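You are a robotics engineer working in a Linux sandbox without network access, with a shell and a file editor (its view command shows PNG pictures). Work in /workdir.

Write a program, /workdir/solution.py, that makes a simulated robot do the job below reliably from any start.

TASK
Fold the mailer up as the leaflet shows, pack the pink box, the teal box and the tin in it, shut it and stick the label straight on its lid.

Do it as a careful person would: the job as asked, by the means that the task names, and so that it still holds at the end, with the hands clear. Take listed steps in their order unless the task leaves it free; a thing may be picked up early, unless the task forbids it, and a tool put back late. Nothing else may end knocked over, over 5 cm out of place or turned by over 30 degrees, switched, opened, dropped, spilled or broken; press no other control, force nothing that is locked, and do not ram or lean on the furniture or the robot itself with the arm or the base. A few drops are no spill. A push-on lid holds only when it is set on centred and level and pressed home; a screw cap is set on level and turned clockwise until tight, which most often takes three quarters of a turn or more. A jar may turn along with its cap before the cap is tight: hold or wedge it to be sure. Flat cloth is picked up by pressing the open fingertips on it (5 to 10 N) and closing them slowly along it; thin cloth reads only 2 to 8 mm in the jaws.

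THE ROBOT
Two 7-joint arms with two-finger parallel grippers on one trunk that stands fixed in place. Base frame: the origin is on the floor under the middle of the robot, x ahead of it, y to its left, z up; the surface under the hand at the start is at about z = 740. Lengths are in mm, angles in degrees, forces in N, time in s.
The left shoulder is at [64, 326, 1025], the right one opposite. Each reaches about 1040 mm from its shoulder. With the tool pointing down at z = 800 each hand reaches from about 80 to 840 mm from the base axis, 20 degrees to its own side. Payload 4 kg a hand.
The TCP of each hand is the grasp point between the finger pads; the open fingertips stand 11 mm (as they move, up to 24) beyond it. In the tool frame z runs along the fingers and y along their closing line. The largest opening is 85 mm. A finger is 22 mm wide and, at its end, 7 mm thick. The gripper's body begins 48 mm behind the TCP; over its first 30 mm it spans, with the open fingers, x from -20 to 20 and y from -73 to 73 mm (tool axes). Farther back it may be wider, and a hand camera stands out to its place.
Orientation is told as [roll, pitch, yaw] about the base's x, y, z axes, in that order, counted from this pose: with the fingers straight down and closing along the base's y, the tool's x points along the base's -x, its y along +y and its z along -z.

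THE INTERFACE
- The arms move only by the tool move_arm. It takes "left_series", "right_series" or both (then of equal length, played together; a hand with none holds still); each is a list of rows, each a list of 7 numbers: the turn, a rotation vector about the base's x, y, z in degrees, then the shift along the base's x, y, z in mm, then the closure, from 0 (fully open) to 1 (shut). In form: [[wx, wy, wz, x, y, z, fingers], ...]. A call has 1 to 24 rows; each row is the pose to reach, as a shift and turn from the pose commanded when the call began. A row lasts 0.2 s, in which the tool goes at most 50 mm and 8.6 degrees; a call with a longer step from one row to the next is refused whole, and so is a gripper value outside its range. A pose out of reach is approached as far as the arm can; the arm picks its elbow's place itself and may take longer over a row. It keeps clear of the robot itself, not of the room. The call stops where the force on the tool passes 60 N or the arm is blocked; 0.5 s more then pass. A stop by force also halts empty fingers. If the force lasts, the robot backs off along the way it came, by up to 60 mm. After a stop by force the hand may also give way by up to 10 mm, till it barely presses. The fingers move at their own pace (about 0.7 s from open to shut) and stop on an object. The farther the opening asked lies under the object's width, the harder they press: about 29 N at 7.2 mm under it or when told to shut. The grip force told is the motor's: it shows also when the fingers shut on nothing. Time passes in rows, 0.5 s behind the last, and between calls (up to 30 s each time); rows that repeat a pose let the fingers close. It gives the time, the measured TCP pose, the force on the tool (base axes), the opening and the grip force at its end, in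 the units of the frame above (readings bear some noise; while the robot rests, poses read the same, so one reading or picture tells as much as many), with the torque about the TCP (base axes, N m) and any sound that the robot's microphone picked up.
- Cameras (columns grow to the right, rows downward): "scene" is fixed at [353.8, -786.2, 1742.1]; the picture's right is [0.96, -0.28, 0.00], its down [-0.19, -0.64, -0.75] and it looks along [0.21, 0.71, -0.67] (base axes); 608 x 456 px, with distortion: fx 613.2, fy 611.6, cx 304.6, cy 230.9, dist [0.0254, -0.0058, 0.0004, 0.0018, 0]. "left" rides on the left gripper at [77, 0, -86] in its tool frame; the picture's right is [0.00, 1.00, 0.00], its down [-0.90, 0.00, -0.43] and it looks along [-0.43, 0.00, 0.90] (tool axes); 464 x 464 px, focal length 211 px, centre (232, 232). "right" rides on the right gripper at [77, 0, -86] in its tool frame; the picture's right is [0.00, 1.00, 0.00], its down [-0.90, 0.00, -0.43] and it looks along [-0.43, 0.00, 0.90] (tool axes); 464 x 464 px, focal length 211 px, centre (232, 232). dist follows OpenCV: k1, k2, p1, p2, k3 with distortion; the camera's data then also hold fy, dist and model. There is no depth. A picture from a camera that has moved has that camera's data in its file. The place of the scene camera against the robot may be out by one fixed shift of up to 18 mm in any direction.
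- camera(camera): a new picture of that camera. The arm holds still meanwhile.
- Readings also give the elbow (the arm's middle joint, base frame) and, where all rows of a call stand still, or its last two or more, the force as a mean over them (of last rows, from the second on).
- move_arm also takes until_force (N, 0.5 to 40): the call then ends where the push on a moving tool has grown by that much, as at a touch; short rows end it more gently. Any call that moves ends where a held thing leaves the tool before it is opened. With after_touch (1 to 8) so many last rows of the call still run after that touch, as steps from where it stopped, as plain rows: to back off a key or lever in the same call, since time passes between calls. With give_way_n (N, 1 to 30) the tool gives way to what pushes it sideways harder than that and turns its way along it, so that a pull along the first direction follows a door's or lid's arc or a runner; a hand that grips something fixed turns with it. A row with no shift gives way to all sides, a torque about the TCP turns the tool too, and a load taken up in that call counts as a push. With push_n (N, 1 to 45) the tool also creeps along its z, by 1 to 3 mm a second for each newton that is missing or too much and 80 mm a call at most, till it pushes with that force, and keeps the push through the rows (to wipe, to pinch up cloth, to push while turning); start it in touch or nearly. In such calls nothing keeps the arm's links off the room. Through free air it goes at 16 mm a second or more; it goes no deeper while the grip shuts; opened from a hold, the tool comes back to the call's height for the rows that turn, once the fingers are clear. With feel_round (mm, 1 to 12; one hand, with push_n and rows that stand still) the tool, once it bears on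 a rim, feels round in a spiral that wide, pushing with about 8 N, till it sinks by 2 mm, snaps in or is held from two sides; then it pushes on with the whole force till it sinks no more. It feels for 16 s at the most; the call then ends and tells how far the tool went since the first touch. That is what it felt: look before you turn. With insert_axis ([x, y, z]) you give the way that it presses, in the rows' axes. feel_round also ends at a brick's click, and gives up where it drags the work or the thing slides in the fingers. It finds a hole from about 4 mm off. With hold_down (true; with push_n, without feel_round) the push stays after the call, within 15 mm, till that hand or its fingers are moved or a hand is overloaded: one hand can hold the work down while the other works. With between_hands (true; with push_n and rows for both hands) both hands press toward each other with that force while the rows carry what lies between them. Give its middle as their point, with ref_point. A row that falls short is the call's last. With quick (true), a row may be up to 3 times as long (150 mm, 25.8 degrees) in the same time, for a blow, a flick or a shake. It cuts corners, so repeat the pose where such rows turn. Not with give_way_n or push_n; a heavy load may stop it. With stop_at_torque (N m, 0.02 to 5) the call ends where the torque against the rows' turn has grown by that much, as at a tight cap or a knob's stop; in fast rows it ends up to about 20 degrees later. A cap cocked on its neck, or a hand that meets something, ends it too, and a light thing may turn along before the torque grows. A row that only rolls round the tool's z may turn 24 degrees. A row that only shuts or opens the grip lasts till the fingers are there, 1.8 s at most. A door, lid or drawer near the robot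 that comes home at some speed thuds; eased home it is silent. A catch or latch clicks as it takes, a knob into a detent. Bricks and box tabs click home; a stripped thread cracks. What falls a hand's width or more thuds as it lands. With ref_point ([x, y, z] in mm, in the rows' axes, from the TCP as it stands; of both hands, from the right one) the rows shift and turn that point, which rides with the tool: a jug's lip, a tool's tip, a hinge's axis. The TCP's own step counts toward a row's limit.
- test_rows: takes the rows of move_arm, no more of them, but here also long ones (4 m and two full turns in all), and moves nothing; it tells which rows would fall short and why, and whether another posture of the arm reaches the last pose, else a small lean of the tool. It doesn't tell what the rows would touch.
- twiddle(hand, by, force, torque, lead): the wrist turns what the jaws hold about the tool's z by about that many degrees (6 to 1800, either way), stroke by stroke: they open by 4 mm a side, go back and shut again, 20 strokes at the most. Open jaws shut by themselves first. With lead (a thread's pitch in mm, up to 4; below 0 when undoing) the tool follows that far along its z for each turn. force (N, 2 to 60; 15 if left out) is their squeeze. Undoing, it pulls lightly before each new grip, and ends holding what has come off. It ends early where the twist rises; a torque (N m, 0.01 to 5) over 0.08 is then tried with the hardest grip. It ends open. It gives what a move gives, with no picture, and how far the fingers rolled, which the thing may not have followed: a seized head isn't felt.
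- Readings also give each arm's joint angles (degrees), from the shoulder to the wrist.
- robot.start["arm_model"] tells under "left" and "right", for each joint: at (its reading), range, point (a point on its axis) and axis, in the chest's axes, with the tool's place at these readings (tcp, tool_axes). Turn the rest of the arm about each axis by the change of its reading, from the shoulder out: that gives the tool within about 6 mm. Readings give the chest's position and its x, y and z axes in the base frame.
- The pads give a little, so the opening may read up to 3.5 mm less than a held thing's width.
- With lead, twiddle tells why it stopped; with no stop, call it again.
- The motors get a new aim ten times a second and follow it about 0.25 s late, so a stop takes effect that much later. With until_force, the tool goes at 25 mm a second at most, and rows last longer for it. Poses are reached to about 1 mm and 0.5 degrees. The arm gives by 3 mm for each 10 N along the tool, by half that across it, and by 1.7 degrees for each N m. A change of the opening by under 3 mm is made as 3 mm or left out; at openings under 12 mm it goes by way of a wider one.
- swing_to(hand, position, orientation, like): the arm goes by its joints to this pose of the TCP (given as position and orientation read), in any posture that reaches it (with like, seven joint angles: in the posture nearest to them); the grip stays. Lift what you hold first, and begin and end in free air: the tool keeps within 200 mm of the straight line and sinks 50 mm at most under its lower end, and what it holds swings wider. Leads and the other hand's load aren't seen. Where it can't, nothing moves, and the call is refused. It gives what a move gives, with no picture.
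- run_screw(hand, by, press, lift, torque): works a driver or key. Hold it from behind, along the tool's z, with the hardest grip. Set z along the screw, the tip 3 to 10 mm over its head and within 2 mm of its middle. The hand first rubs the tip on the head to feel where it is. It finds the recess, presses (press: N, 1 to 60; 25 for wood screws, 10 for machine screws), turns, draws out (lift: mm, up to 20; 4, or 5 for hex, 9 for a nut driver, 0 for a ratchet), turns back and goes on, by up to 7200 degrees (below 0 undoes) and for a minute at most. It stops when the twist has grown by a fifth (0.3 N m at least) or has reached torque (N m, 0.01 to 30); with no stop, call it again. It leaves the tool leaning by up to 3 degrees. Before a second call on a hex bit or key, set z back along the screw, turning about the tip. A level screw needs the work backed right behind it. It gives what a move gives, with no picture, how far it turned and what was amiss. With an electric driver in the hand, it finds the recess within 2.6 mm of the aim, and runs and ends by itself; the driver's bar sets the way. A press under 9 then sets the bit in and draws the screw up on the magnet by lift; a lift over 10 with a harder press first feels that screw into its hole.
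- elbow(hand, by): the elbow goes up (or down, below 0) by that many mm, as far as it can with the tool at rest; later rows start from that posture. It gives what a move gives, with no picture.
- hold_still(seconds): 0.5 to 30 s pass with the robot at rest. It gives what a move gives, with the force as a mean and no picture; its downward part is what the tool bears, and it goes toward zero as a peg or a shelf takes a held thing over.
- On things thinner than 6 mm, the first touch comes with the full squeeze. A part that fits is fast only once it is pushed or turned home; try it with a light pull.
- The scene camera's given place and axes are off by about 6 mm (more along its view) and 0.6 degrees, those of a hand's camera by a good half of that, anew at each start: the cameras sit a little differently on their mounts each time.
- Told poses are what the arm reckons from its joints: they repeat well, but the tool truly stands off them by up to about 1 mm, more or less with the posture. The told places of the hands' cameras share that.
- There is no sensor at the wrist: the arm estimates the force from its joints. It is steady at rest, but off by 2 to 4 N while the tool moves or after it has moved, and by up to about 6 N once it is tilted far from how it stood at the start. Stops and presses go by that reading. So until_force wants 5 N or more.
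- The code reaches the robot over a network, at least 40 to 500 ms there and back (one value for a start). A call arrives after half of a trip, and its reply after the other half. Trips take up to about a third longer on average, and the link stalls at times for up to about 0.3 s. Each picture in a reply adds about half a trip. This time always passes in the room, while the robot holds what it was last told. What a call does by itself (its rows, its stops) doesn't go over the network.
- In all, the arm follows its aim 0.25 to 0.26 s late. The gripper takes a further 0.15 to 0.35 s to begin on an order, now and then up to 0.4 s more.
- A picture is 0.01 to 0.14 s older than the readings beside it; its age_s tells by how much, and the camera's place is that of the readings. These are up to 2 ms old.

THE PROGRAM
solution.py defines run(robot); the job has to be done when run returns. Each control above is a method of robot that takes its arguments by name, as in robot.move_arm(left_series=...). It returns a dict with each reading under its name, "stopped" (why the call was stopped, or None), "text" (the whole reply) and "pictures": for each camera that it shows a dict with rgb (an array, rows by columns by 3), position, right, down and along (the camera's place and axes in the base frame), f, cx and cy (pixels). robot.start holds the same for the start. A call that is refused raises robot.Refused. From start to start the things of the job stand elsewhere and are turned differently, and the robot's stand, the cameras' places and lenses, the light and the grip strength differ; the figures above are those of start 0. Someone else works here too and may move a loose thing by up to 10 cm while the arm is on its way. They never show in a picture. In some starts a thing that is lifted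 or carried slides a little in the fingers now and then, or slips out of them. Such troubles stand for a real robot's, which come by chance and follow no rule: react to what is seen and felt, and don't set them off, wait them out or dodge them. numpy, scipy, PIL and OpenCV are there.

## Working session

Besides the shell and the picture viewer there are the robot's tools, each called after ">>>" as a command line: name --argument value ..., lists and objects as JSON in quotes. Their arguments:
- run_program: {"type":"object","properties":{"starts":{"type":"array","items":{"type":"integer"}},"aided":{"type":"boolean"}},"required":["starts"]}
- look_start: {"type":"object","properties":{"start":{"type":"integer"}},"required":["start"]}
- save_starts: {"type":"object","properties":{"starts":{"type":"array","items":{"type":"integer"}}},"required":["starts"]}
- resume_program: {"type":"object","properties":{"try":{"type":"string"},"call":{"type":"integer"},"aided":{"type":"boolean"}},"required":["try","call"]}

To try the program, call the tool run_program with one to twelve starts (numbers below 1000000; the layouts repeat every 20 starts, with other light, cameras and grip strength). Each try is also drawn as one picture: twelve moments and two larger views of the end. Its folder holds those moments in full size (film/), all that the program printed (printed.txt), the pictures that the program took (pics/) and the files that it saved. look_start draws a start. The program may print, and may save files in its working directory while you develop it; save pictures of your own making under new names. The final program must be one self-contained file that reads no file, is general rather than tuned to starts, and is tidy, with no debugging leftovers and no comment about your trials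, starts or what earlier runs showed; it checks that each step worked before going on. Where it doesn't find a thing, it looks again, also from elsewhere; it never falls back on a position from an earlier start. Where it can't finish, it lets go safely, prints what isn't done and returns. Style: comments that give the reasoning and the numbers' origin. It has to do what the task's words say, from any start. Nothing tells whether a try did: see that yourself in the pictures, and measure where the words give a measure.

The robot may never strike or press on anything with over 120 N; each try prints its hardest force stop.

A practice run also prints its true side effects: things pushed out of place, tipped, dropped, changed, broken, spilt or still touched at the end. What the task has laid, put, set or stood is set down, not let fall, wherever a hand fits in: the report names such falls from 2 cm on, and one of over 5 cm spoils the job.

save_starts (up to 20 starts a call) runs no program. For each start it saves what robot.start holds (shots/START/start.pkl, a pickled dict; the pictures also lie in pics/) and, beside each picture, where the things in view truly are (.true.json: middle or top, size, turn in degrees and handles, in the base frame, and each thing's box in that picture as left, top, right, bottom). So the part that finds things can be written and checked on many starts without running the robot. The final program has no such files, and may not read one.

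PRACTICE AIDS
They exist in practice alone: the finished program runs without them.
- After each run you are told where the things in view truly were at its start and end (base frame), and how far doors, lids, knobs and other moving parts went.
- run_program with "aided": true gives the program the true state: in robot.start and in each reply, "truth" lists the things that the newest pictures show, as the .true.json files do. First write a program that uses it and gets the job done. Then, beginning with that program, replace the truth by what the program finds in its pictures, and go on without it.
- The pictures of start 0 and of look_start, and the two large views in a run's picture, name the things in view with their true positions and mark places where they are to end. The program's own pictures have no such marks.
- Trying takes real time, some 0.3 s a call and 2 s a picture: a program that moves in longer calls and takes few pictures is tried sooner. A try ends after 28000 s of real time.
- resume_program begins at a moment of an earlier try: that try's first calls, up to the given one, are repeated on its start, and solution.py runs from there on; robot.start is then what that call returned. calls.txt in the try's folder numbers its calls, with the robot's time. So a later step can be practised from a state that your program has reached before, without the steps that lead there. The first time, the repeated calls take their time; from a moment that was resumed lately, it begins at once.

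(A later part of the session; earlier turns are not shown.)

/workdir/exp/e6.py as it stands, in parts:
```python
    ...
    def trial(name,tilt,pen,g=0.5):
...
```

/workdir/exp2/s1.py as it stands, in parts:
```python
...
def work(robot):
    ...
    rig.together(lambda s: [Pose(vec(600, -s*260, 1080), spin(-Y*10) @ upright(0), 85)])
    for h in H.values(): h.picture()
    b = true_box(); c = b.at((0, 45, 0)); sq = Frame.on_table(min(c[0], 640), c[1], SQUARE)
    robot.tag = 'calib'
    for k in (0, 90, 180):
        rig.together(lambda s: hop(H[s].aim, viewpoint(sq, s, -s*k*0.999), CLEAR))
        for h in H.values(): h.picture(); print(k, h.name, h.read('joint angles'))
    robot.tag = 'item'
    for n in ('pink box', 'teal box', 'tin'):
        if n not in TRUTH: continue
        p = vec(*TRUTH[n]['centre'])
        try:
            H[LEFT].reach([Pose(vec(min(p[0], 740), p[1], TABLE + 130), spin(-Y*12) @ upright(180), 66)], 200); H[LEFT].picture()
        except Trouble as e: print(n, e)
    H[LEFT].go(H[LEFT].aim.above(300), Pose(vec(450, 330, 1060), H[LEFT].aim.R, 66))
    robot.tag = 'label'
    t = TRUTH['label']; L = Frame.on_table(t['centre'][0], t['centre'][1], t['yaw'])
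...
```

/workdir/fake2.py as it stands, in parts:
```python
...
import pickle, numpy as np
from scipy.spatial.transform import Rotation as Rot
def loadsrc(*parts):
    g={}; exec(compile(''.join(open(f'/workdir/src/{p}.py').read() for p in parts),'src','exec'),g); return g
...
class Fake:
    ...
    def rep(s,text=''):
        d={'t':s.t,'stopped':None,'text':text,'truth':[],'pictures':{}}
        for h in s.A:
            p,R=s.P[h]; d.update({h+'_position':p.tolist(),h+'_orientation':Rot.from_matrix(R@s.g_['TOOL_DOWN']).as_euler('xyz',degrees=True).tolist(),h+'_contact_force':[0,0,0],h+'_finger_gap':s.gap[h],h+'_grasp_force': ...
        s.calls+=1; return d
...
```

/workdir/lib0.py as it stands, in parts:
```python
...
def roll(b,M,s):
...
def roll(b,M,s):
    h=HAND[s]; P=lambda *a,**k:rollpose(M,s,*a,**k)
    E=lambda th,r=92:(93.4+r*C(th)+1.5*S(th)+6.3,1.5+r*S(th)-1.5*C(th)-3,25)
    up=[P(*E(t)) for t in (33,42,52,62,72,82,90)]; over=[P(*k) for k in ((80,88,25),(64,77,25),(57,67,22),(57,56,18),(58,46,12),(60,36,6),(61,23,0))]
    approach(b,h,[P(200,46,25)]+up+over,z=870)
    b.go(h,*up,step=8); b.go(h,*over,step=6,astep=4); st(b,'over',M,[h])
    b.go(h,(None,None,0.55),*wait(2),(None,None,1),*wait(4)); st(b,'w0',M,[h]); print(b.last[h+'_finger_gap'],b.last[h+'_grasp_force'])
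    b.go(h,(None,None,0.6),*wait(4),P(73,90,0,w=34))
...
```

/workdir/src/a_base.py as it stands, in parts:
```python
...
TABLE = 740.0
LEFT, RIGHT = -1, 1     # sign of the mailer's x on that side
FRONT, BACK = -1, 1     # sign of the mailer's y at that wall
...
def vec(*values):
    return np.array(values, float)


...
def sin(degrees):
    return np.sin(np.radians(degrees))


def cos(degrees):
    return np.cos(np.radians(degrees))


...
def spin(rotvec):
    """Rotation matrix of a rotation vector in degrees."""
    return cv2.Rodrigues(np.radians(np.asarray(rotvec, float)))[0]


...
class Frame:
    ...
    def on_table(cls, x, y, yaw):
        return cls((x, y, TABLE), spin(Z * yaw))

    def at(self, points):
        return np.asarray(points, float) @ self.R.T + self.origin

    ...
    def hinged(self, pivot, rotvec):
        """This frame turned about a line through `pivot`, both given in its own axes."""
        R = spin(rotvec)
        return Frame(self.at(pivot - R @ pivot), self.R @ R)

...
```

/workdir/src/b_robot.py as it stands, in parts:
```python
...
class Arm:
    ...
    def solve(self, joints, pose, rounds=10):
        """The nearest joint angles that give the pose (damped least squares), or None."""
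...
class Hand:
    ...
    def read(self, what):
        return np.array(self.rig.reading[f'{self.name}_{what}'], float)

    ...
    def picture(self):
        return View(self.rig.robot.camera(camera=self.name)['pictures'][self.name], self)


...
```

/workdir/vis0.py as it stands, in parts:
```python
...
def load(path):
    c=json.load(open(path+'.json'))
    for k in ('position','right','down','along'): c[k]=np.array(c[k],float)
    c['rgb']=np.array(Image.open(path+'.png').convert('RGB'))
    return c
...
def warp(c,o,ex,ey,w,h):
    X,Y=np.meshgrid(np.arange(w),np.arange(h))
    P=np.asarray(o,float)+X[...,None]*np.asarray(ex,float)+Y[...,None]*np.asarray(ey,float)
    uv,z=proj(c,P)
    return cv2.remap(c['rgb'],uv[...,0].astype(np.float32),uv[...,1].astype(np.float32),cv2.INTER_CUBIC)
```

View /workdir/v/m1.png

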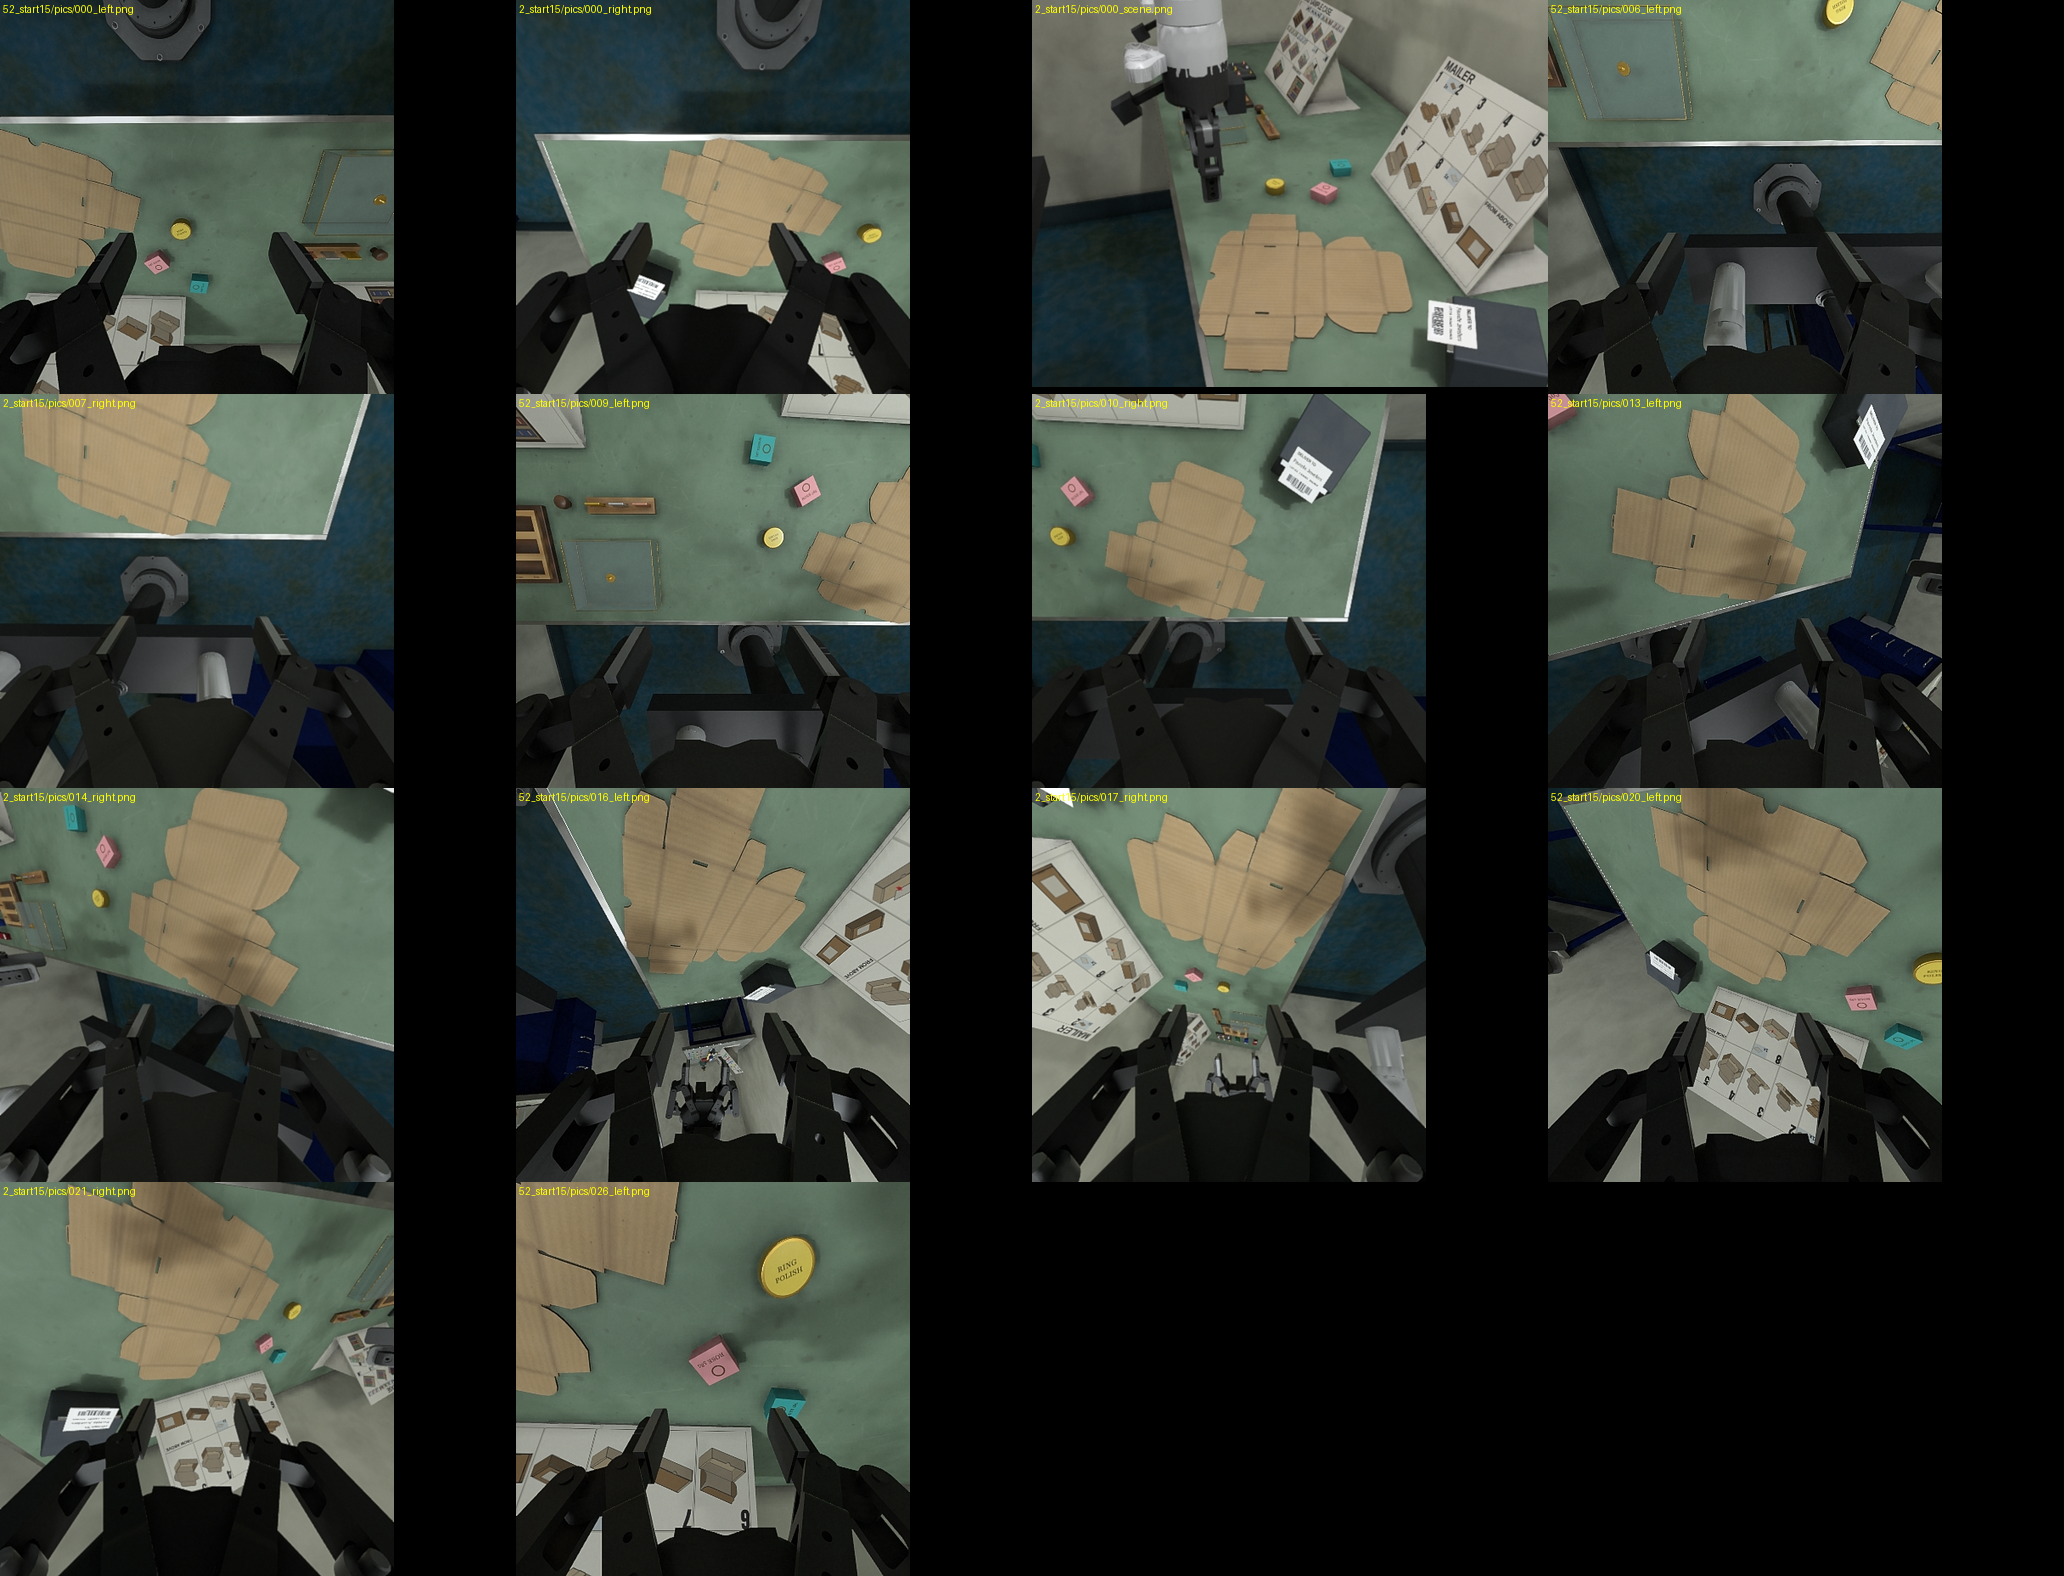

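```bash
cd /workdir; cat > t8.py <<'E'
import pickle,numpy as np,cv2
from vis0 import warp
ims=[]
for r in ('052_start1','052_start6','052_start15'):
    S=pickle.load(open(f'runs/{r}/shots.pkl','rb'))
    s=[s for s in S if s['tag']=='label'][0]; t=s['truth']['label']; y=np.radians(t['yaw']); ex=np.array([np.cos(y),np.sin(y),0]); ey=np.array([-np.sin(y),np.cos(y),0])
    c=np.array([*t['centre'][:2],815.5]); ims.append(np.vstack([warp(s['pic'],c-90*ex+130*ey,ex*0.4,-ey*0.4,450,480),cv2.resize(s['pic']['rgb'][:300],(450,291))]))
    print(s['truth'].get('label feeder'),s['truth'].get('leaflet'),s['truth'].get('clear hood'))
cv2.imwrite('v/m1.png',np.hstack(ims)[...,::-1])
E
python3 t8.py
```

```text
{'name': 'label feeder', 'centre': [623.0, -342.0, 777.0], 'size': [120.0, 118.0, 75.0], 'yaw': -90.0, 'tilt': 0, 'foot_top_z': [740.0, 815.0]} {'name': 'leaflet', 'centre': [819.0, -116.0, 873.0], 'size': [420.0, 193.0, 265.0], 'yaw': -87.0, 'tilt': 0, 'foot_top_z': [740.0, 1005.0]} {'name': 'clear hood', 'centre': [433.0, 585.0, 768.0], 'size': [186.0, 156.0, 57.0], 'yaw': -90.0, 'tilt': 0, 'foot_top_z': [740.0, 797.0]}
{'name': 'label feeder', 'centre': [782.0, -209.0, 777.0], 'size': [120.0, 118.0, 75.0], 'yaw': -99.0, 'tilt': 0, 'foot_top_z': [740.0, 815.0]} None {'name': 'clear hood', 'centre': [583.0, 585.0, 768.0], 'size': [186.0, 156.0, 57.0], 'yaw': -90.0, 'tilt': 0, 'foot_top_z': [740.0, 797.0]}
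{'name': 'label feeder', 'centre': [818.0, -424.0, 777.0], 'size': [120.0, 118.0, 75.0], 'yaw': -120.0, 'tilt': 0, 'foot_top_z': [740.0, 815.0]} None {'name': 'clear hood', 'centre': [583.0, 485.0, 768.0], 'size': [186.0, 156.0, 57.0], 'yaw': -90.0, 'tilt': 0, 'foot_top_z': [740.0, 797.0]}
```

View /workdir/v/m1.png

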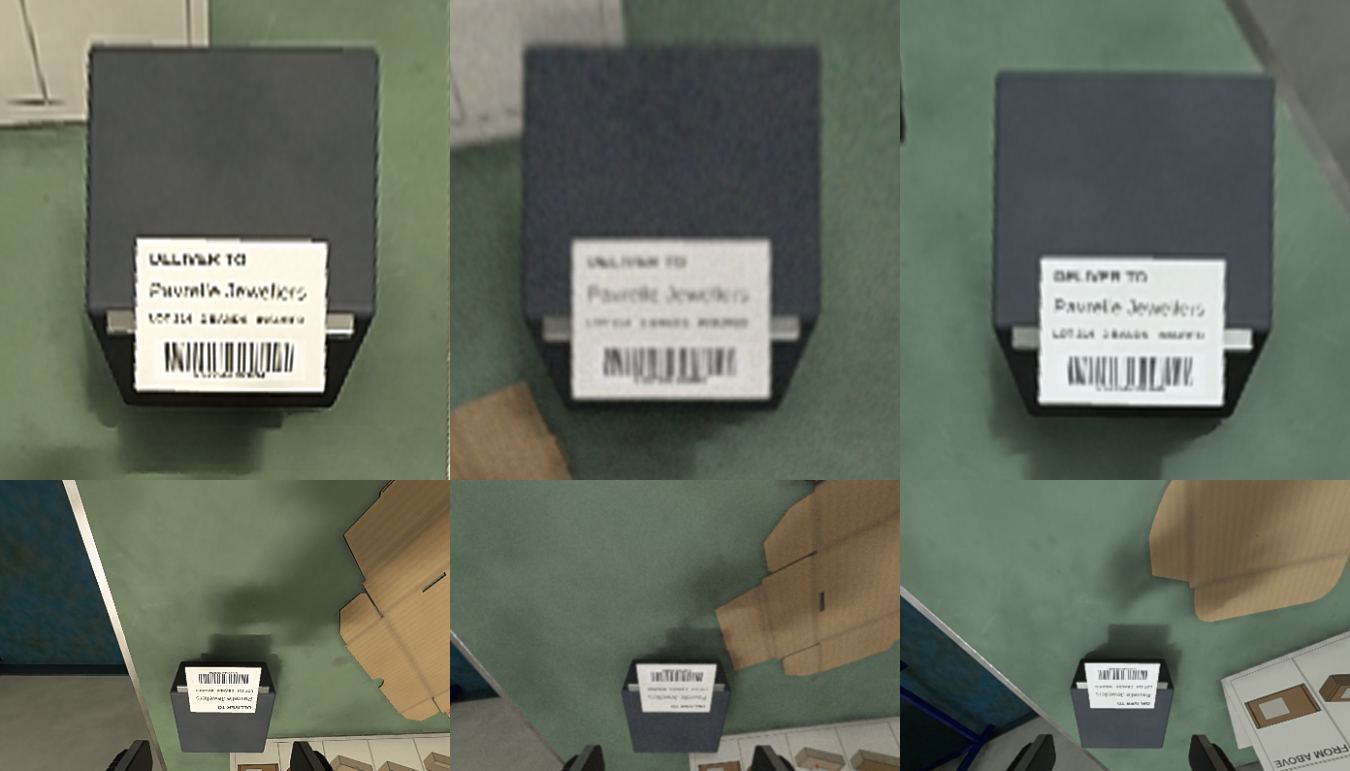

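```bash
cd /workdir; cat > src/c_sight.py <<'E'
# --------------------------------------------------------------------------- seeing
#
# A colour is (ln R/G, ln B/G) less that of the table in the same picture, which takes
# out shadows and each camera's cast. The values are medians over the things' faces.

MAT = vec(-0.16, -0.18)     # the table's own colour, to within 0.05
COLOURS = {'table': (0, 0), 'card': (0.31, -0.12), 'grey': (0.16, 0.16),
           'pink box': (0.50, 0.18), 'teal box': (-0.55, 0.14), 'tin': (0.26, -0.66)}
ITEMS = ('pink box', 'teal box', 'tin')
ZOOM = 2                    # pictures are enlarged so that outlines fall between pixels


class View:
    """A hand camera's picture, sorted into colours, and its geometry."""

    def __init__(self, picture, hand):
        self.hand, self.position = hand, np.array(picture['position'], float)
        self.axes = np.array([picture[axis] for axis in ('right', 'down', 'along')], float)
        self.f = picture['f'] * ZOOM
        self.centre = vec(picture['cx'], picture['cy']) * ZOOM - 0.5
        rgb = cv2.resize(np.float32(picture['rgb']), None, fx=ZOOM, fy=ZOOM)
        rgb = cv2.GaussianBlur(rgb, (0, 0), 1.0) + 1
        self.size = rgb.shape[:2]
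        lit, colour = rgb.max(axis=2) > 35, np.log(rgb[..., ::2] / rgb[..., 1:2])
        table, level = MAT, 130.0
        for radius in (0.16, 0.1, 0.07):
            near = lit & (np.linalg.norm(colour - table, axis=2) < radius)
            if near.sum() > 10000:
                table, level = np.median(colour[near], axis=0), np.median(rgb[..., 1][near])
        offs = np.array([np.linalg.norm(colour - np.float32(table + c), axis=2)
                         for c in COLOURS.values()])
        nearest = cv2.medianBlur(np.uint8(np.where(lit & (offs.min(axis=0) < 0.3),
                                                   offs.argmin(axis=0), 255)), 3)
        self.masks = {name: nearest == i for i, name in enumerate(COLOURS)}
        # The label is 1.85 times as bright as the table; its print is filled in.
        white = np.uint8(self.masks['grey'] & (rgb[..., 1] > 1.2 * level))
        outlines = cv2.findContours(white, cv2.RETR_EXTERNAL, cv2.CHAIN_APPROX_SIMPLE)[0]
        self.masks['label'] = cv2.drawContours(white, outlines, -1, 1, cv2.FILLED) > 0
        self.masks['not label'] = ~self.masks['label']
        self.masks['ground'] = self.masks['table'] | self.masks['card']
        self.distances = {}

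    def camera(self, mount=None):
        mount = self.hand.mount if mount is None else mount
        return self.position + mount[:3] @ self.axes, spin(mount[3:]) @ self.axes

    def project(self, points, mount=None):
        position, axes = self.camera(mount)
        local = (points - position) @ axes.T
        return local[..., :2] / np.maximum(local[..., 2:], 1) * self.f + self.centre

    def on_level(self, pixels, height):
        """Where the pixels' rays come down to that height over the table."""
        position, axes = self.camera()
        rays = (np.asarray(pixels, float) - self.centre) / self.f @ axes[:2] + axes[2]
        return position + rays * (TABLE + height - position[2]) / np.minimum(rays[..., 2:], -1e-3)

    def sample(self, image, pixels, beyond=0):
        """The image at these pixels, interpolated."""
        return map_coordinates(image, pixels.T[::-1], np.float32, order=1, cval=beyond).T

    def distance(self, colour):
        """For every pixel, how far it is to the nearest one of that colour."""
        if colour not in self.distances:
            self.distances[colour] = np.minimum(99, cv2.distanceTransform(
                np.uint8(~self.masks[colour]), cv2.DIST_L2, cv2.DIST_MASK_PRECISE))
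        return self.distances[colour]

    def draw(self, solids, shrink=1):
        """The silhouette of convex solids."""
        canvas = np.zeros([n // shrink for n in self.size], np.uint8)
        for solid in solids:
            pixels = np.clip(self.project(solid) / shrink, -4000, 4000)
            cv2.fillConvexPoly(canvas, cv2.convexHull(np.int32(pixels * 16)), 1, shift=4)
        return canvas

    def outline(self, solids):
        """Points along the silhouette, each as two corners' numbers and a share between them."""
        marks, first = [], 0
        for solid in solids:
            pixels = np.clip(self.project(solid), -4000, 4000)
            hull = cv2.convexHull(np.float32(pixels), returnPoints=False).ravel()
            for a, b in zip(hull, np.roll(hull, -1)):
                edge = pixels[b] - pixels[a]
                length = max(np.linalg.norm(edge), 1e-6)
                n = int(min(length / 5, 60))
                marks += [(first + a, first + b, t,
                           *(pixels[a] + t * edge + vec(edge[1], -edge[0]) * 4 / length))
                          for t in (np.arange(n) + 0.5) / max(n, 1)]
            first += len(solid)
        marks = np.array(marks).reshape(-1, 5)
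        marks = marks[self.sample(self.draw(solids), marks[:, 3:], beyond=1) == 0]
        return marks[:, 0].astype(int), marks[:, 1].astype(int), marks[:, 2:3]


def prism(outline, low, high):
    return np.array([(x, y, z) for z in (low, high) for x, y in outline], float)


def mirrored(*points):
    return [(sign * x, y) for x, y in points for sign in (1, -1)]


def mailer_panels():
    """Each panel's parent, a point on its crease, its way out from it, and its corners when flat."""
    panels = {'front': (None, (0, -49.5), -Y, mirrored((90, -49.5), (90, -98.5))),
              'back': (None, (0, 49.5), Y, mirrored((90, 49.5), (90, 98.6))),
              'lid': ('back', (0, 98.6), Y, mirrored((82, 98.6), (82, 194.1))),
              'tuck': ('lid', (0, 194.1), Y,
                       mirrored((78, 194.1), (76, 220), (72, 229), (64, 235), (55, 237)))}
    ear = ((90, 52.5), (128, 52.5), (133, 57), (133, 80.5), (109, 95), (90, 96.5))
    wing = ((82, 101.5), (92, 105), (102, 114), (111, 126), (119.5, 143), (119.5, 175), (82, 188))
    for side in (LEFT, RIGHT):
        def flap(parent, *corners):
            return parent, (side * corners[0][0], 0), side * X, [(side * x, y) for x, y in corners]

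        def strip(parent, x0, y0, x1, y1):
            return flap(parent, (x0, y0), (x0, -y0), (x1, y1), (x1, -y1))

        panels['ear', side, FRONT] = flap('front', *[(x, -y) for x, y in ear])
        panels['ear', side, BACK] = flap('back', *ear)
        panels['wing', side] = flap('lid', *wing)
        panels['outer', side] = strip(None, 93.4, 51, 142.4, 51)
        panels['top', side] = strip(('outer', side), 142.4, 51, 149.3, 51)
        panels['inner', side] = strip(('top', side), 149.3, 47, 194.5, 43.5)
    return {name: (parent, vec(*pivot, 1.5), np.cross(outward, Z), prism(corners, 0, 3))
            for name, (parent, pivot, outward, corners) in panels.items()}


PANELS = mailer_panels()
FLOOR = prism(mirrored((93.4, -49.5), (93.4, 49.5)), 0, 3)


def frame_of(state):
    return Frame.on_table(state['x'], state['y'], state['yaw'])


def mailer_solids(state):
    frames = {None: frame_of(state)}
    solids = [frames[None].at(FLOOR)]
    for name, (parent, pivot, axis, corners) in PANELS.items():
        frames[name] = frames[parent].hinged(pivot, axis * state[name])
        solids.append(frames[name].at(corners))
    return solids


def rigid(corners):
    return lambda state: [frame_of(state).at(corners) + Z * state['z']]


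Shape = namedtuple('Shape', 'solids colour background')
CUBOID = prism(mirrored((21, -21), (21, 21)), 0, 24)
DRUM = prism([(22 * cos(a), 22 * sin(a)) for a in range(0, 360, 20)], 0, 21)
MAILER = Shape(mailer_solids, 'card', 'table')
LABEL = Shape(rigid(prism(mirrored((38, -30), (38, 30)), 0, 0.1)), 'label', 'not label')
SHAPES = {name: Shape(rigid(DRUM if name == 'tin' else CUBOID), name, 'ground') for name in ITEMS}


def search(shape, views, state, choices):
    """Try the listed values, one name after the other, for the silhouette that covers the most
    of the thing's colour and the least background. Where the pictures don't tell, the state stays."""
    votes = [(view.masks[shape.colour].astype(np.float32) - view.masks[shape.background])[::4, ::4]
             for view in views]

    def score(trial):
        solids = shape.solids(trial)
        return sum((view.draw(solids, 4) * vote).sum() for view, vote in zip(views, votes))

    for name, values in choices:
        trials = [{**state, name: value} for value in (state[name], *values)]
        state = max(trials, key=lambda trial: score(trial) - 0.4 * abs(trial[name] - state[name]))
    return state


def fit(shape, views, state, doubt, calibrate=()):
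    """Gauss-Newton fit of the silhouette to the colour's edges, heeding far edges less and less.

    `doubt` tells which values may change, and by about how much. The cameras of the hands in
    `calibrate` are fitted along. Returns the state, and the share of its outline in plain
    sight that lies on an edge.
    """
    n = len(doubt)
    prior = np.r_[[state[name] for name in doubt], np.zeros(6 * len(calibrate))]
    spread = np.r_[list(doubt.values()), [3.5, 3.5, 3.5, 0.35, 0.35, 0.35] * len(calibrate)]
    steps = np.minimum(spread / 10, 0.3)

    def pixels(values, marks):
        corners = np.vstack(shape.solids({**state, **dict(zip(doubt, values))}))
        mounts = dict(zip(calibrate, values[n:].reshape(-1, 6)))
        return [view.project(corners[a] * (1 - t) + corners[b] * t, mounts.get(view.hand))
                for view, (a, b, t) in zip(views, marks)]

    def distances(places):
        return [np.concatenate([view.sample(view.distance(colour), uv, beyond=99)
                                for view, uv in zip(views, places)])
                for colour in (shape.colour, shape.background)]

    values = prior.copy()
    for reach in (24, 24, 16, 12, 8, 6, 4, 4, 4):   # pixels
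        solids = shape.solids({**state, **dict(zip(doubt, values))})
        marks = [view.outline(solids) for view in views]
        inside, outside = distances(pixels(values, marks))
        slopes = np.array([np.subtract(*distances(pixels(values + step, marks))) - (inside - outside)
                           for step in np.diag(steps)]).T / steps
        # Neighbouring points err alike, so each counts as if it were good to 3 pixels only.
        weights = np.maximum(0, 1 - ((inside + outside) / (1.5 * reach)) ** 2) ** 2 / 3 ** 2
        normal = slopes.T * weights @ slopes + np.diag(spread ** -2)
        values -= np.linalg.solve(normal, slopes.T * weights @ (inside - outside)
                                  + (values - prior) / spread ** 2)
        for hand, mount in zip(calibrate, values[n:].reshape(-1, 6)):
            hand.mount = mount.copy()
    plain = np.minimum(inside, outside) < 2
    return ({**state, **dict(zip(doubt, values))},
            (inside + outside < 4)[plain].sum() / (plain.sum() + 5))
E
sed -i 's/^from scipy.spatial.transform import Rotation/from scipy.ndimage import map_coordinates\nfrom scipy.spatial.transform import Rotation/' src/a_base.py
cat > vt.py <<'E'
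import pickle,time,sys,numpy as np,cv2
from fake2 import loadsrc
G=loadsrc('a_base','b_robot','c_sight','d_fold'); globals().update({k:v for k,v in G.items() if k[0]!='_'})
class H:
    def __init__(s,n): s.name=n; s.mount=np.zeros(6)
NAMES={'front wall':'front','back wall':'back','lid':'lid','tuck flap':'tuck'}
for sn,s in (('left',-1),('right',1)):
    NAMES.update({f'{sn} front ear':('ear',s,-1),f'{sn} back ear':('ear',s,1),f'{sn} lid wing':('wing',s),f'{sn} outer wall':('outer',s),f'{sn} wall top':('top',s),f'{sn} inner wall':('inner',s)})
def tstate(T):
    t=T['mailer']; st={'x':t['centre'][0],'y':t['centre'][1],'yaw':t['yaw']}
    for n,k in NAMES.items(): st[k]=T.get('mailer '+n,{}).get('now',0)
    return st
def loadrun(r):
    S=pickle.load(open(f'/workdir/runs/{r}/shots.pkl','rb')); hs={n:H(n) for n in ('left','right')}
    return S,hs
PAL={'table':(0,120,0),'card':(200,150,80),'grey':(128,128,128),'pink box':(255,100,180),'teal box':(0,200,220),'tin':(255,255,0),'label':(255,255,255)}
def show(v,rgb=None,solids=(),rows=640):
    im=np.zeros((*v.size,3),np.uint8)
    if rgb is None:
        for k,c in PAL.items(): im[v.masks[k]]=c
    else: im=cv2.resize(rgb,None,fx=2,fy=2)
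    for so in solids:
        a,b,t=v.outline(so); C=np.vstack(so)
        for p in v.project(C[a]*(1-t)+C[b]*t): cv2.circle(im,(int(round(p[0]*16)),int(round(p[1]*16))),16,(255,0,0),-1,cv2.LINE_AA,4)
    return im[:rows]
def save(ims,cols,scale=1,name='v/m1.png'):
    ims=list(ims)+[np.zeros_like(ims[0])]*(-len(ims)%cols)
    im=np.vstack([np.hstack(ims[i:i+cols]) for i in range(0,len(ims),cols)])
    cv2.imwrite('/workdir/'+name,cv2.resize(im,None,fx=scale,fy=scale,interpolation=cv2.INTER_AREA)[...,::-1])
E
cat > t9.py <<'E'
from vt import *
ims=[]
for r in ('052_start1','052_start6','052_start15'):
    S,hs=loadrun(r); t=time.time()
    V=[View(s['pic'],hs[s['cam']]) for s in S]; print('views',(time.time()-t)/len(S))
    cal=[v for v,s in zip(V,S) if s['tag'] in ('start','station','far','calib')]
    ts=tstate(S[11]['truth']); t=time.time()
    st,q=fit(MAILER,cal,{**ts,'x':ts['x']+5,'yaw':ts['yaw']+3},dict(x=50,y=50,yaw=30),calibrate=list(hs.values()))
    print(r,time.time()-t,q,[round(st[k]-ts[k],2) for k in ('x','y','yaw')],[h.mount.round(2) for h in hs.values()])
    for v,s in zip(V,S):
        if s['tag'] in('calib','drag','far'):
            ts=tstate(s['truth']); s1,q=fit(MAILER,[v],ts,dict(x=50,y=50,yaw=30)); print('  ',s['tag'],s['cam'],round(q,2),[round(s1[k]-(ts if s['tag']=='drag' else st)[k],2) for k in ('x','y','yaw')])
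    ims+=[show(V[4]),show(V[5],None,[mailer_solids(st)]),show(V[8],S[8]['pic']['rgb'],[mailer_solids(st)])]
save(ims,3,0.62)
E
python3 t9.py
```

```text
views 0.3701608419418335
052_start1 1.8185033798217773 0.9163023110555902 [np.float64(0.85), np.float64(0.66), np.float64(0.01)] [array([3.6 , 1.49, 3.09, 0.03, 0.05, 0.3 ]), array([ 5.21, -1.09, -0.5 , -0.34,  0.39,  0.61])]
   far left 0.94 [np.float64(1.44), np.float64(0.86), np.float64(-0.04)]
   far right 0.92 [np.float64(1.26), np.float64(-0.13), np.float64(0.2)]
   calib left 0.88 [np.float64(0.1), np.float64(-0.06), np.float64(-0.0)]
   calib right 0.91 [np.float64(0.1), np.float64(0.47), np.float64(0.12)]
   calib left 0.9 [np.float64(0.41), np.float64(-0.19), np.float64(-0.0)]
   calib right 0.94 [np.float64(-1.43), np.float64(0.24), np.float64(-0.15)]
   calib left 0.88 [np.float64(-0.2), np.float64(0.01), np.float64(-0.16)]
   calib right 0.93 [np.float64(0.2), np.float64(-0.21), np.float64(-0.13)]
   drag right 0.86 [np.float64(2.19), np.float64(1.17), np.float64(0.37)]
   drag right 0.83 [np.float64(3.07), np.float64(0.84), np.float64(0.02)]
   drag right 0.94 [np.float64(4.87), np.float64(1.63), np.float64(-0.14)]
   drag right 0.91 [np.float64(3.83), np.float64(1.07), np.float64(0.73)]
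views 0.3702751249074936
052_start6 1.7729523181915283 0.8239625167336011 [np.float64(-0.19), np.float64(0.94), np.float64(0.19)] [array([ 2.67, -1.46,  4.04, -0.32,  0.4 ,  0.12]), array([ 1.28, -3.66,  8.53, -0.  ,  0.42,  0.21])]
   far left 0.91 [np.float64(0.6), np.float64(0.39), np.float64(-0.02)]
   far right 0.78 [np.float64(1.06), np.float64(-3.76), np.float64(0.02)]
   calib left 0.86 [np.float64(-0.5), np.float64(-0.26), np.float64(0.11)]
   calib right 0.84 [np.float64(0.47), np.float64(-0.29), np.float64(-0.13)]
   calib left 0.91 [np.float64(-0.13), np.float64(0.42), np.float64(-0.2)]
   calib right 0.9 [np.float64(1.31), np.float64(-0.24), np.float64(-0.31)]
   calib left 0.91 [np.float64(-0.64), np.float64(0.95), np.float64(-0.27)]
   calib right 0.95 [np.float64(2.25), np.float64(-0.07), np.float64(-0.11)]
views 0.3621156454086304
052_start15 1.729543685913086 0.8402386476632416 [np.float64(-0.64), np.float64(0.22), np.float64(-0.26)] [array([-1.5 , -0.14,  8.19, -0.27,  0.03, -0.06]), array([ 6.24, -0.69, -4.75,  0.21,  0.58,  0.52])]
   far left 0.87 [np.float64(0.55), np.float64(2.12), np.float64(0.04)]
   far right 0.91 [np.float64(-0.04), np.float64(-0.83), np.float64(0.14)]
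   calib left 0.85 [np.float64(0.15), np.float64(1.18), np.float64(0.01)]
   calib right 0.91 [np.float64(-1.34), np.float64(-1.3), np.float64(0.13)]
   calib left 0.89 [np.float64(1.44), np.float64(1.51), np.float64(-0.18)]
   calib right 0.86 [np.float64(-0.39), np.float64(-0.52), np.float64(-0.16)]
   calib left 0.84 [np.float64(0.63), np.float64(2.4), np.float64(-0.1)]
   calib right 0.91 [np.float64(1.27), np.float64(-0.68), np.float64(-0.42)]
   drag right 0.91 [np.float64(-1.64), np.float64(0.46), np.float64(0.33)]
   drag right 0.85 [np.float64(0.33), np.float64(0.48), np.float64(0.25)]
   drag right 0.89 [np.float64(0.88), np.float64(2.52), np.float64(-0.31)]
   drag right 0.88 [np.float64(-1.79), np.float64(-0.68), np.float64(0.18)]
```

View /workdir/v/m1.png

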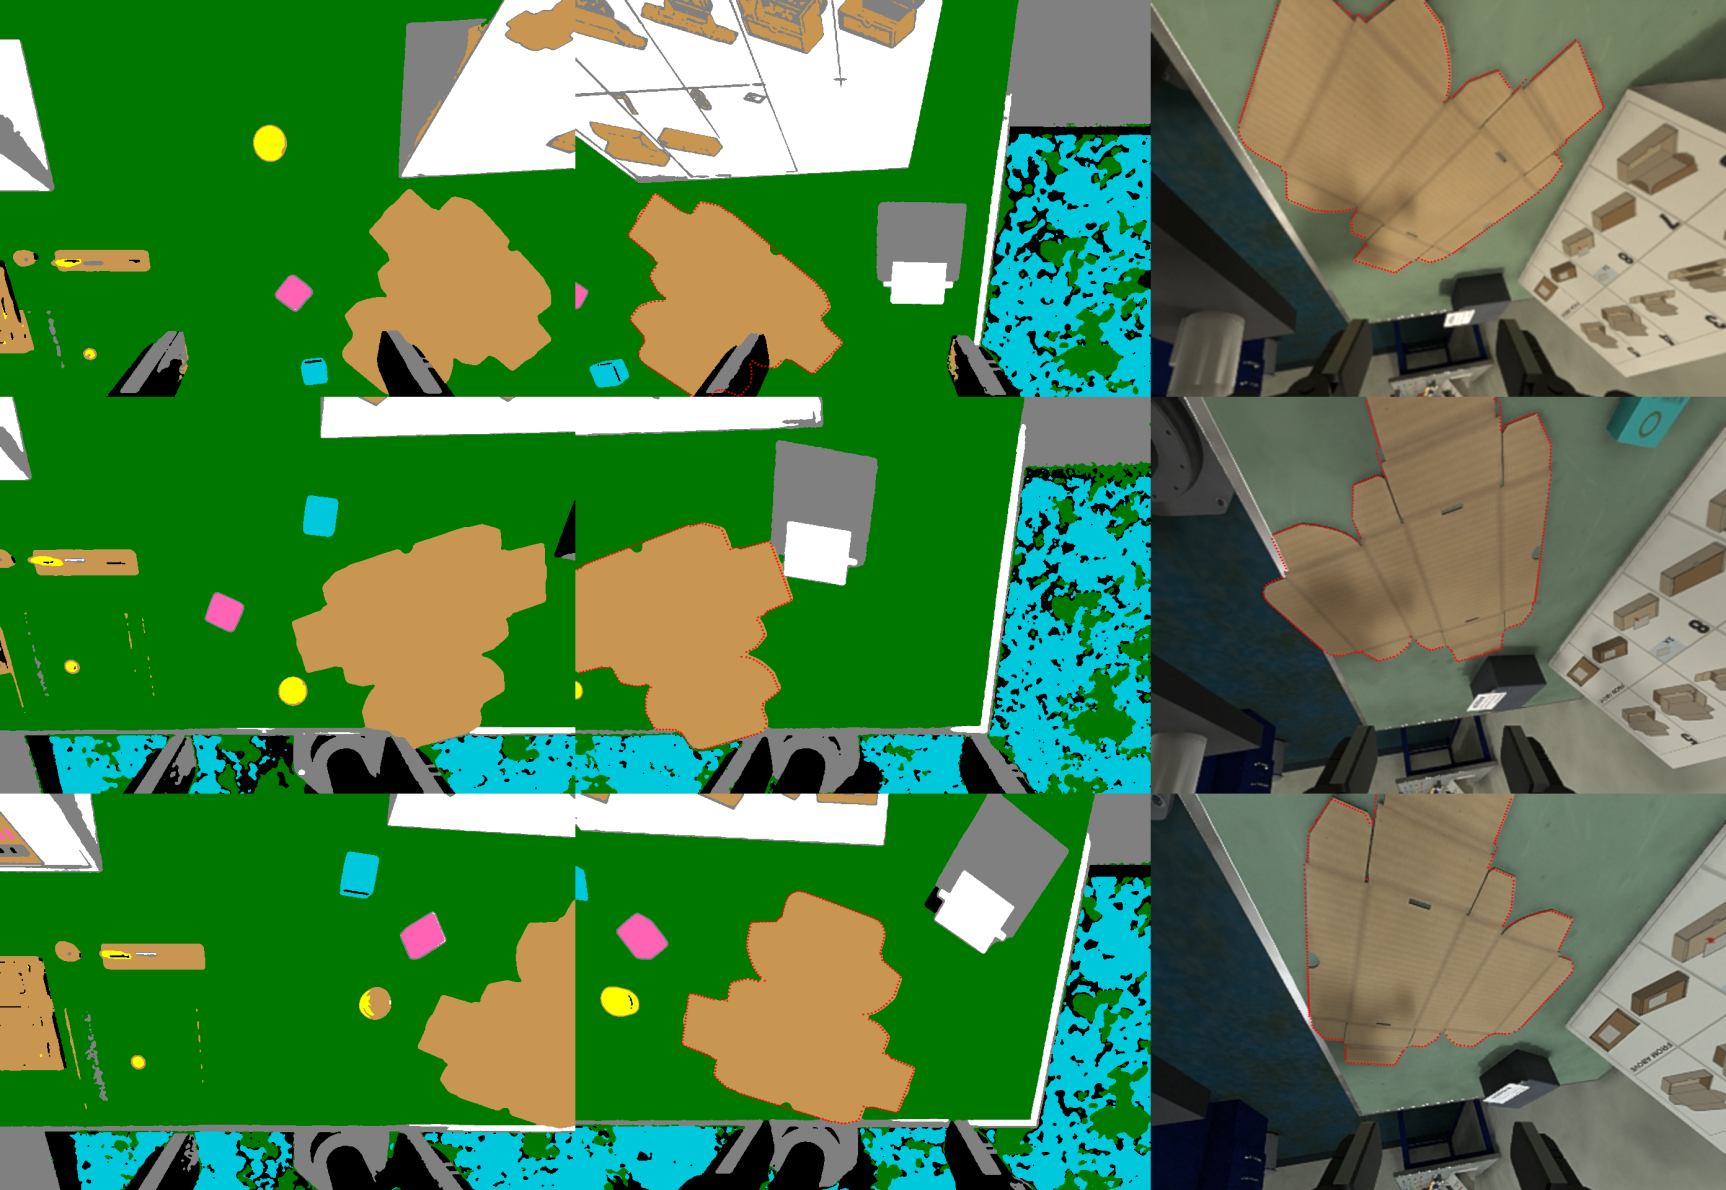

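```bash
cd /workdir; cat > t10.py <<'E'
from vt import *
from scipy.optimize import least_squares
import matplotlib; matplotlib.use('Agg'); import matplotlib.pyplot as plt
fig,ax=plt.subplots(3,3,figsize=(18,14))
for ri,r in enumerate(('052_start1','052_start6','052_start15')):
    S,hs=loadrun(r)
    S=[s for s in S if s['tag'] in ('start','station','far','calib','item','label')]
    V=[View(s['pic'],hs[s['cam']]) for s in S]
    ts=tstate(S[11]['truth'])
    st,q=fit(MAILER,V,ts,dict(x=50,y=50,yaw=30),calibrate=list(hs.values()))
    so=mailer_solids(st); C=np.vstack(so); M=[v.outline(so) for v in V]; P=[C[a]*(1-t)+C[b]*t for a,b,t in M]
    for i,v in enumerate(V):
        uv=v.project(P[i]); k=(v.sample(v.distance('card'),uv,99)+v.sample(v.distance('table'),uv,99))<6; P[i]=frame_of(st).local(P[i][k])
    def res(x,use,full=False):
        out=[]
        for v,p in zip(V,P):
            o=3+9*(v.hand.name=='right'); uv=v.project(Frame.on_table(*x[:3]).at(p),x[o:o+6]); d=(uv-v.centre)/v.f
            uv=v.centre+v.f*d*(1+use[0]*x[o+6]/100+use[1]*x[o+7]/100*(d**2).sum(1,keepdims=True))
            rr=v.sample(v.distance('card'),uv,0)-v.sample(v.distance('table'),uv,0)+use[2]*x[o+8]
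            out.append((rr,uv,p) if full else rr)
        if full: return out
        return np.r_[np.concatenate(out),x[3:]/np.tile([3.5,3.5,3.5,.35,.35,.35,2,2,2],2)]
    for use in ((0,0,0),(0,0,1),(1,0,1),(1,1,1)):
        x0=np.r_[st['x'],st['y'],st['yaw'],hs['left'].mount,0,0,0,hs['right'].mount,0,0,0]
        def jac(x,use): 
            f=res(x,use); return np.array([(res(x+0.1*e,use)-res(x-0.1*e,use))/0.2 for e in np.eye(len(x))]).T
        o=least_squares(res,x0,jac,args=(use,),loss='soft_l1',max_nfev=15)
        print(r,use,round(o.cost/len(o.fun),3),(o.x[:3]-[ts[k] for k in('x','y','yaw')]).round(1),o.x[3:12].round(2),o.x[12:].round(2))
    R=res(o.x,use,True)
    for rr,uv,p in R: ax[ri,0].scatter(p[:,0],p[:,1],c=rr,vmin=-3,vmax=3,cmap='coolwarm',s=8)
    for (rr,uv,p),v in zip(R,V): ax[ri,1+(v.hand.name=='right')].scatter(uv[:,0],-uv[:,1],c=rr,vmin=-3,vmax=3,cmap='coolwarm',s=8)
plt.tight_layout(); plt.savefig('v/m1.png',dpi=80)
E
python3 t10.py
```

```text
Traceback (most recent call last):
  File "/workdir/t10.py", line 3, in <module>
    import matplotlib; matplotlib.use('Agg'); import matplotlib.pyplot as plt
    ^^^^^^^^^^^^^^^^^
ModuleNotFoundError: No module named 'matplotlib'
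```

```bash
cd /workdir; python3 - <<'E'
s=open('t10.py').read()
s=s.replace("import matplotlib; matplotlib.use('Agg'); import matplotlib.pyplot as plt\n","").replace("fig,ax=plt.subplots(3,3,figsize=(18,14))\n","""ims=[]
def scat(im,xy,c):
    for p,r in zip(xy,c):
        r=float(np.clip(r/3,-1,1)); cv2.circle(im,(int(p[0]),int(p[1])),2,(255,int(220*(1-r)),int(220*(1-r))) if r>0 else (int(220*(1+r)),int(220*(1+r)),255),-1)
""")
s=s[:s.index("    for rr,uv,p in R: ax")]+"""    I=[np.zeros((400,480,3),np.uint8) for _ in range(3)]
    for j,((rr,uv,p),v) in enumerate(zip(R,V)): scat(I[0],p[:,:2]*[1,-1]*(0.95+0.012*j)+[240,275],rr); scat(I[1+(v.hand.name=='right')],uv*0.5,rr)
    ims+=I
save(ims,3)
"""
open('t10.py','w').write(s)
E
python3 t10.py
```

```text
052_start1 (0, 0, 0) 1.0 [ 0.6  0.3 -0.1] [ 1.67  2.26  3.07 -0.06 -0.14  0.15 -0.    0.    0.  ] [ 3.76 -1.3  -1.51 -0.27  0.19  0.52  0.    0.    0.  ]
052_start1 (0, 0, 1) 0.687 [ 0.3 -0.1 -0.2] [ 2.18  0.69  1.69  0.24 -0.09  0.14 -0.    0.    1.58] [ 3.15 -0.33 -3.06 -0.34  0.18  0.37  0.    0.    1.44]
052_start1 (1, 0, 1) 0.673 [ 0.4 -0.1 -0.2] [ 2.24  1.16  2.93  0.16 -0.07  0.12 -0.41  0.    1.56] [ 3.16 -0.21 -1.79 -0.37  0.18  0.36 -0.42  0.    1.49]
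052_start1 (1, 1, 1) 0.658 [ 0.4 -0.1 -0.2] [ 2.49  1.35  4.    0.13 -0.02  0.11 -0.52 -0.31  1.66] [ 3.13 -0.08 -2.39 -0.39  0.2   0.34 -0.54  0.44  1.45]
052_start6 (0, 0, 0) 1.188 [-0.7  1.3  0.1] [-0.58 -2.6   2.84 -0.08  0.06 -0.02  0.    0.   -0.  ] [ 1.31 -3.82  8.33  0.05  0.4   0.14  0.    0.    0.  ]
052_start6 (0, 0, 1) 0.873 [-0.5  0.9  0.1] [ 0.08 -2.35  1.58 -0.04  0.09  0.07 -0.   -0.    1.67] [ 0.98 -2.6   6.63 -0.02  0.33  0.16  0.    0.    1.48]
052_start6 (1, 0, 1) 0.871 [-0.5  0.9  0.2] [ 0.13 -2.37  1.05 -0.04  0.1   0.08  0.23 -0.    1.64] [ 0.9  -2.61  6.67 -0.02  0.32  0.16 -0.02  0.    1.49]
052_start6 (1, 1, 1) 0.862 [-0.5  0.9  0.2] [ 0.21 -2.35  0.79 -0.05  0.11  0.08  0.16  0.24  1.58] [ 0.85 -2.    5.27 -0.08  0.32  0.15 -0.04  0.45  1.62]
052_start15 (0, 0, 0) 1.143 [-0.7  0.9 -0.5] [-5.18 -3.85  6.64  0.27 -0.3  -0.35 -0.    0.    0.  ] [ 7.25 -1.56 -6.23  0.35  0.6   0.55  0.    0.    0.  ]
052_start15 (0, 0, 1) 0.856 [-0.7  0.4 -0.5] [-4.17 -3.28  6.11  0.25 -0.18 -0.29  0.    0.    1.61] [ 4.75  0.01 -8.45  0.28  0.36  0.36  0.    0.    1.69]
052_start15 (1, 0, 1) 0.852 [-0.6  0.4 -0.5] [-4.19 -3.32  6.62  0.25 -0.18 -0.29 -0.21  0.    1.58] [ 4.97 -0.22 -7.81  0.32  0.39  0.37 -0.27  0.    1.74]
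052_start15 (1, 1, 1) 0.841 [-0.6  0.4 -0.5] [-4.67 -3.49  7.36  0.28 -0.23 -0.32 -0.02 -0.5   1.53] [ 4.94 -0.24 -7.72  0.32  0.38  0.37 -0.3  -0.    1.74]
```

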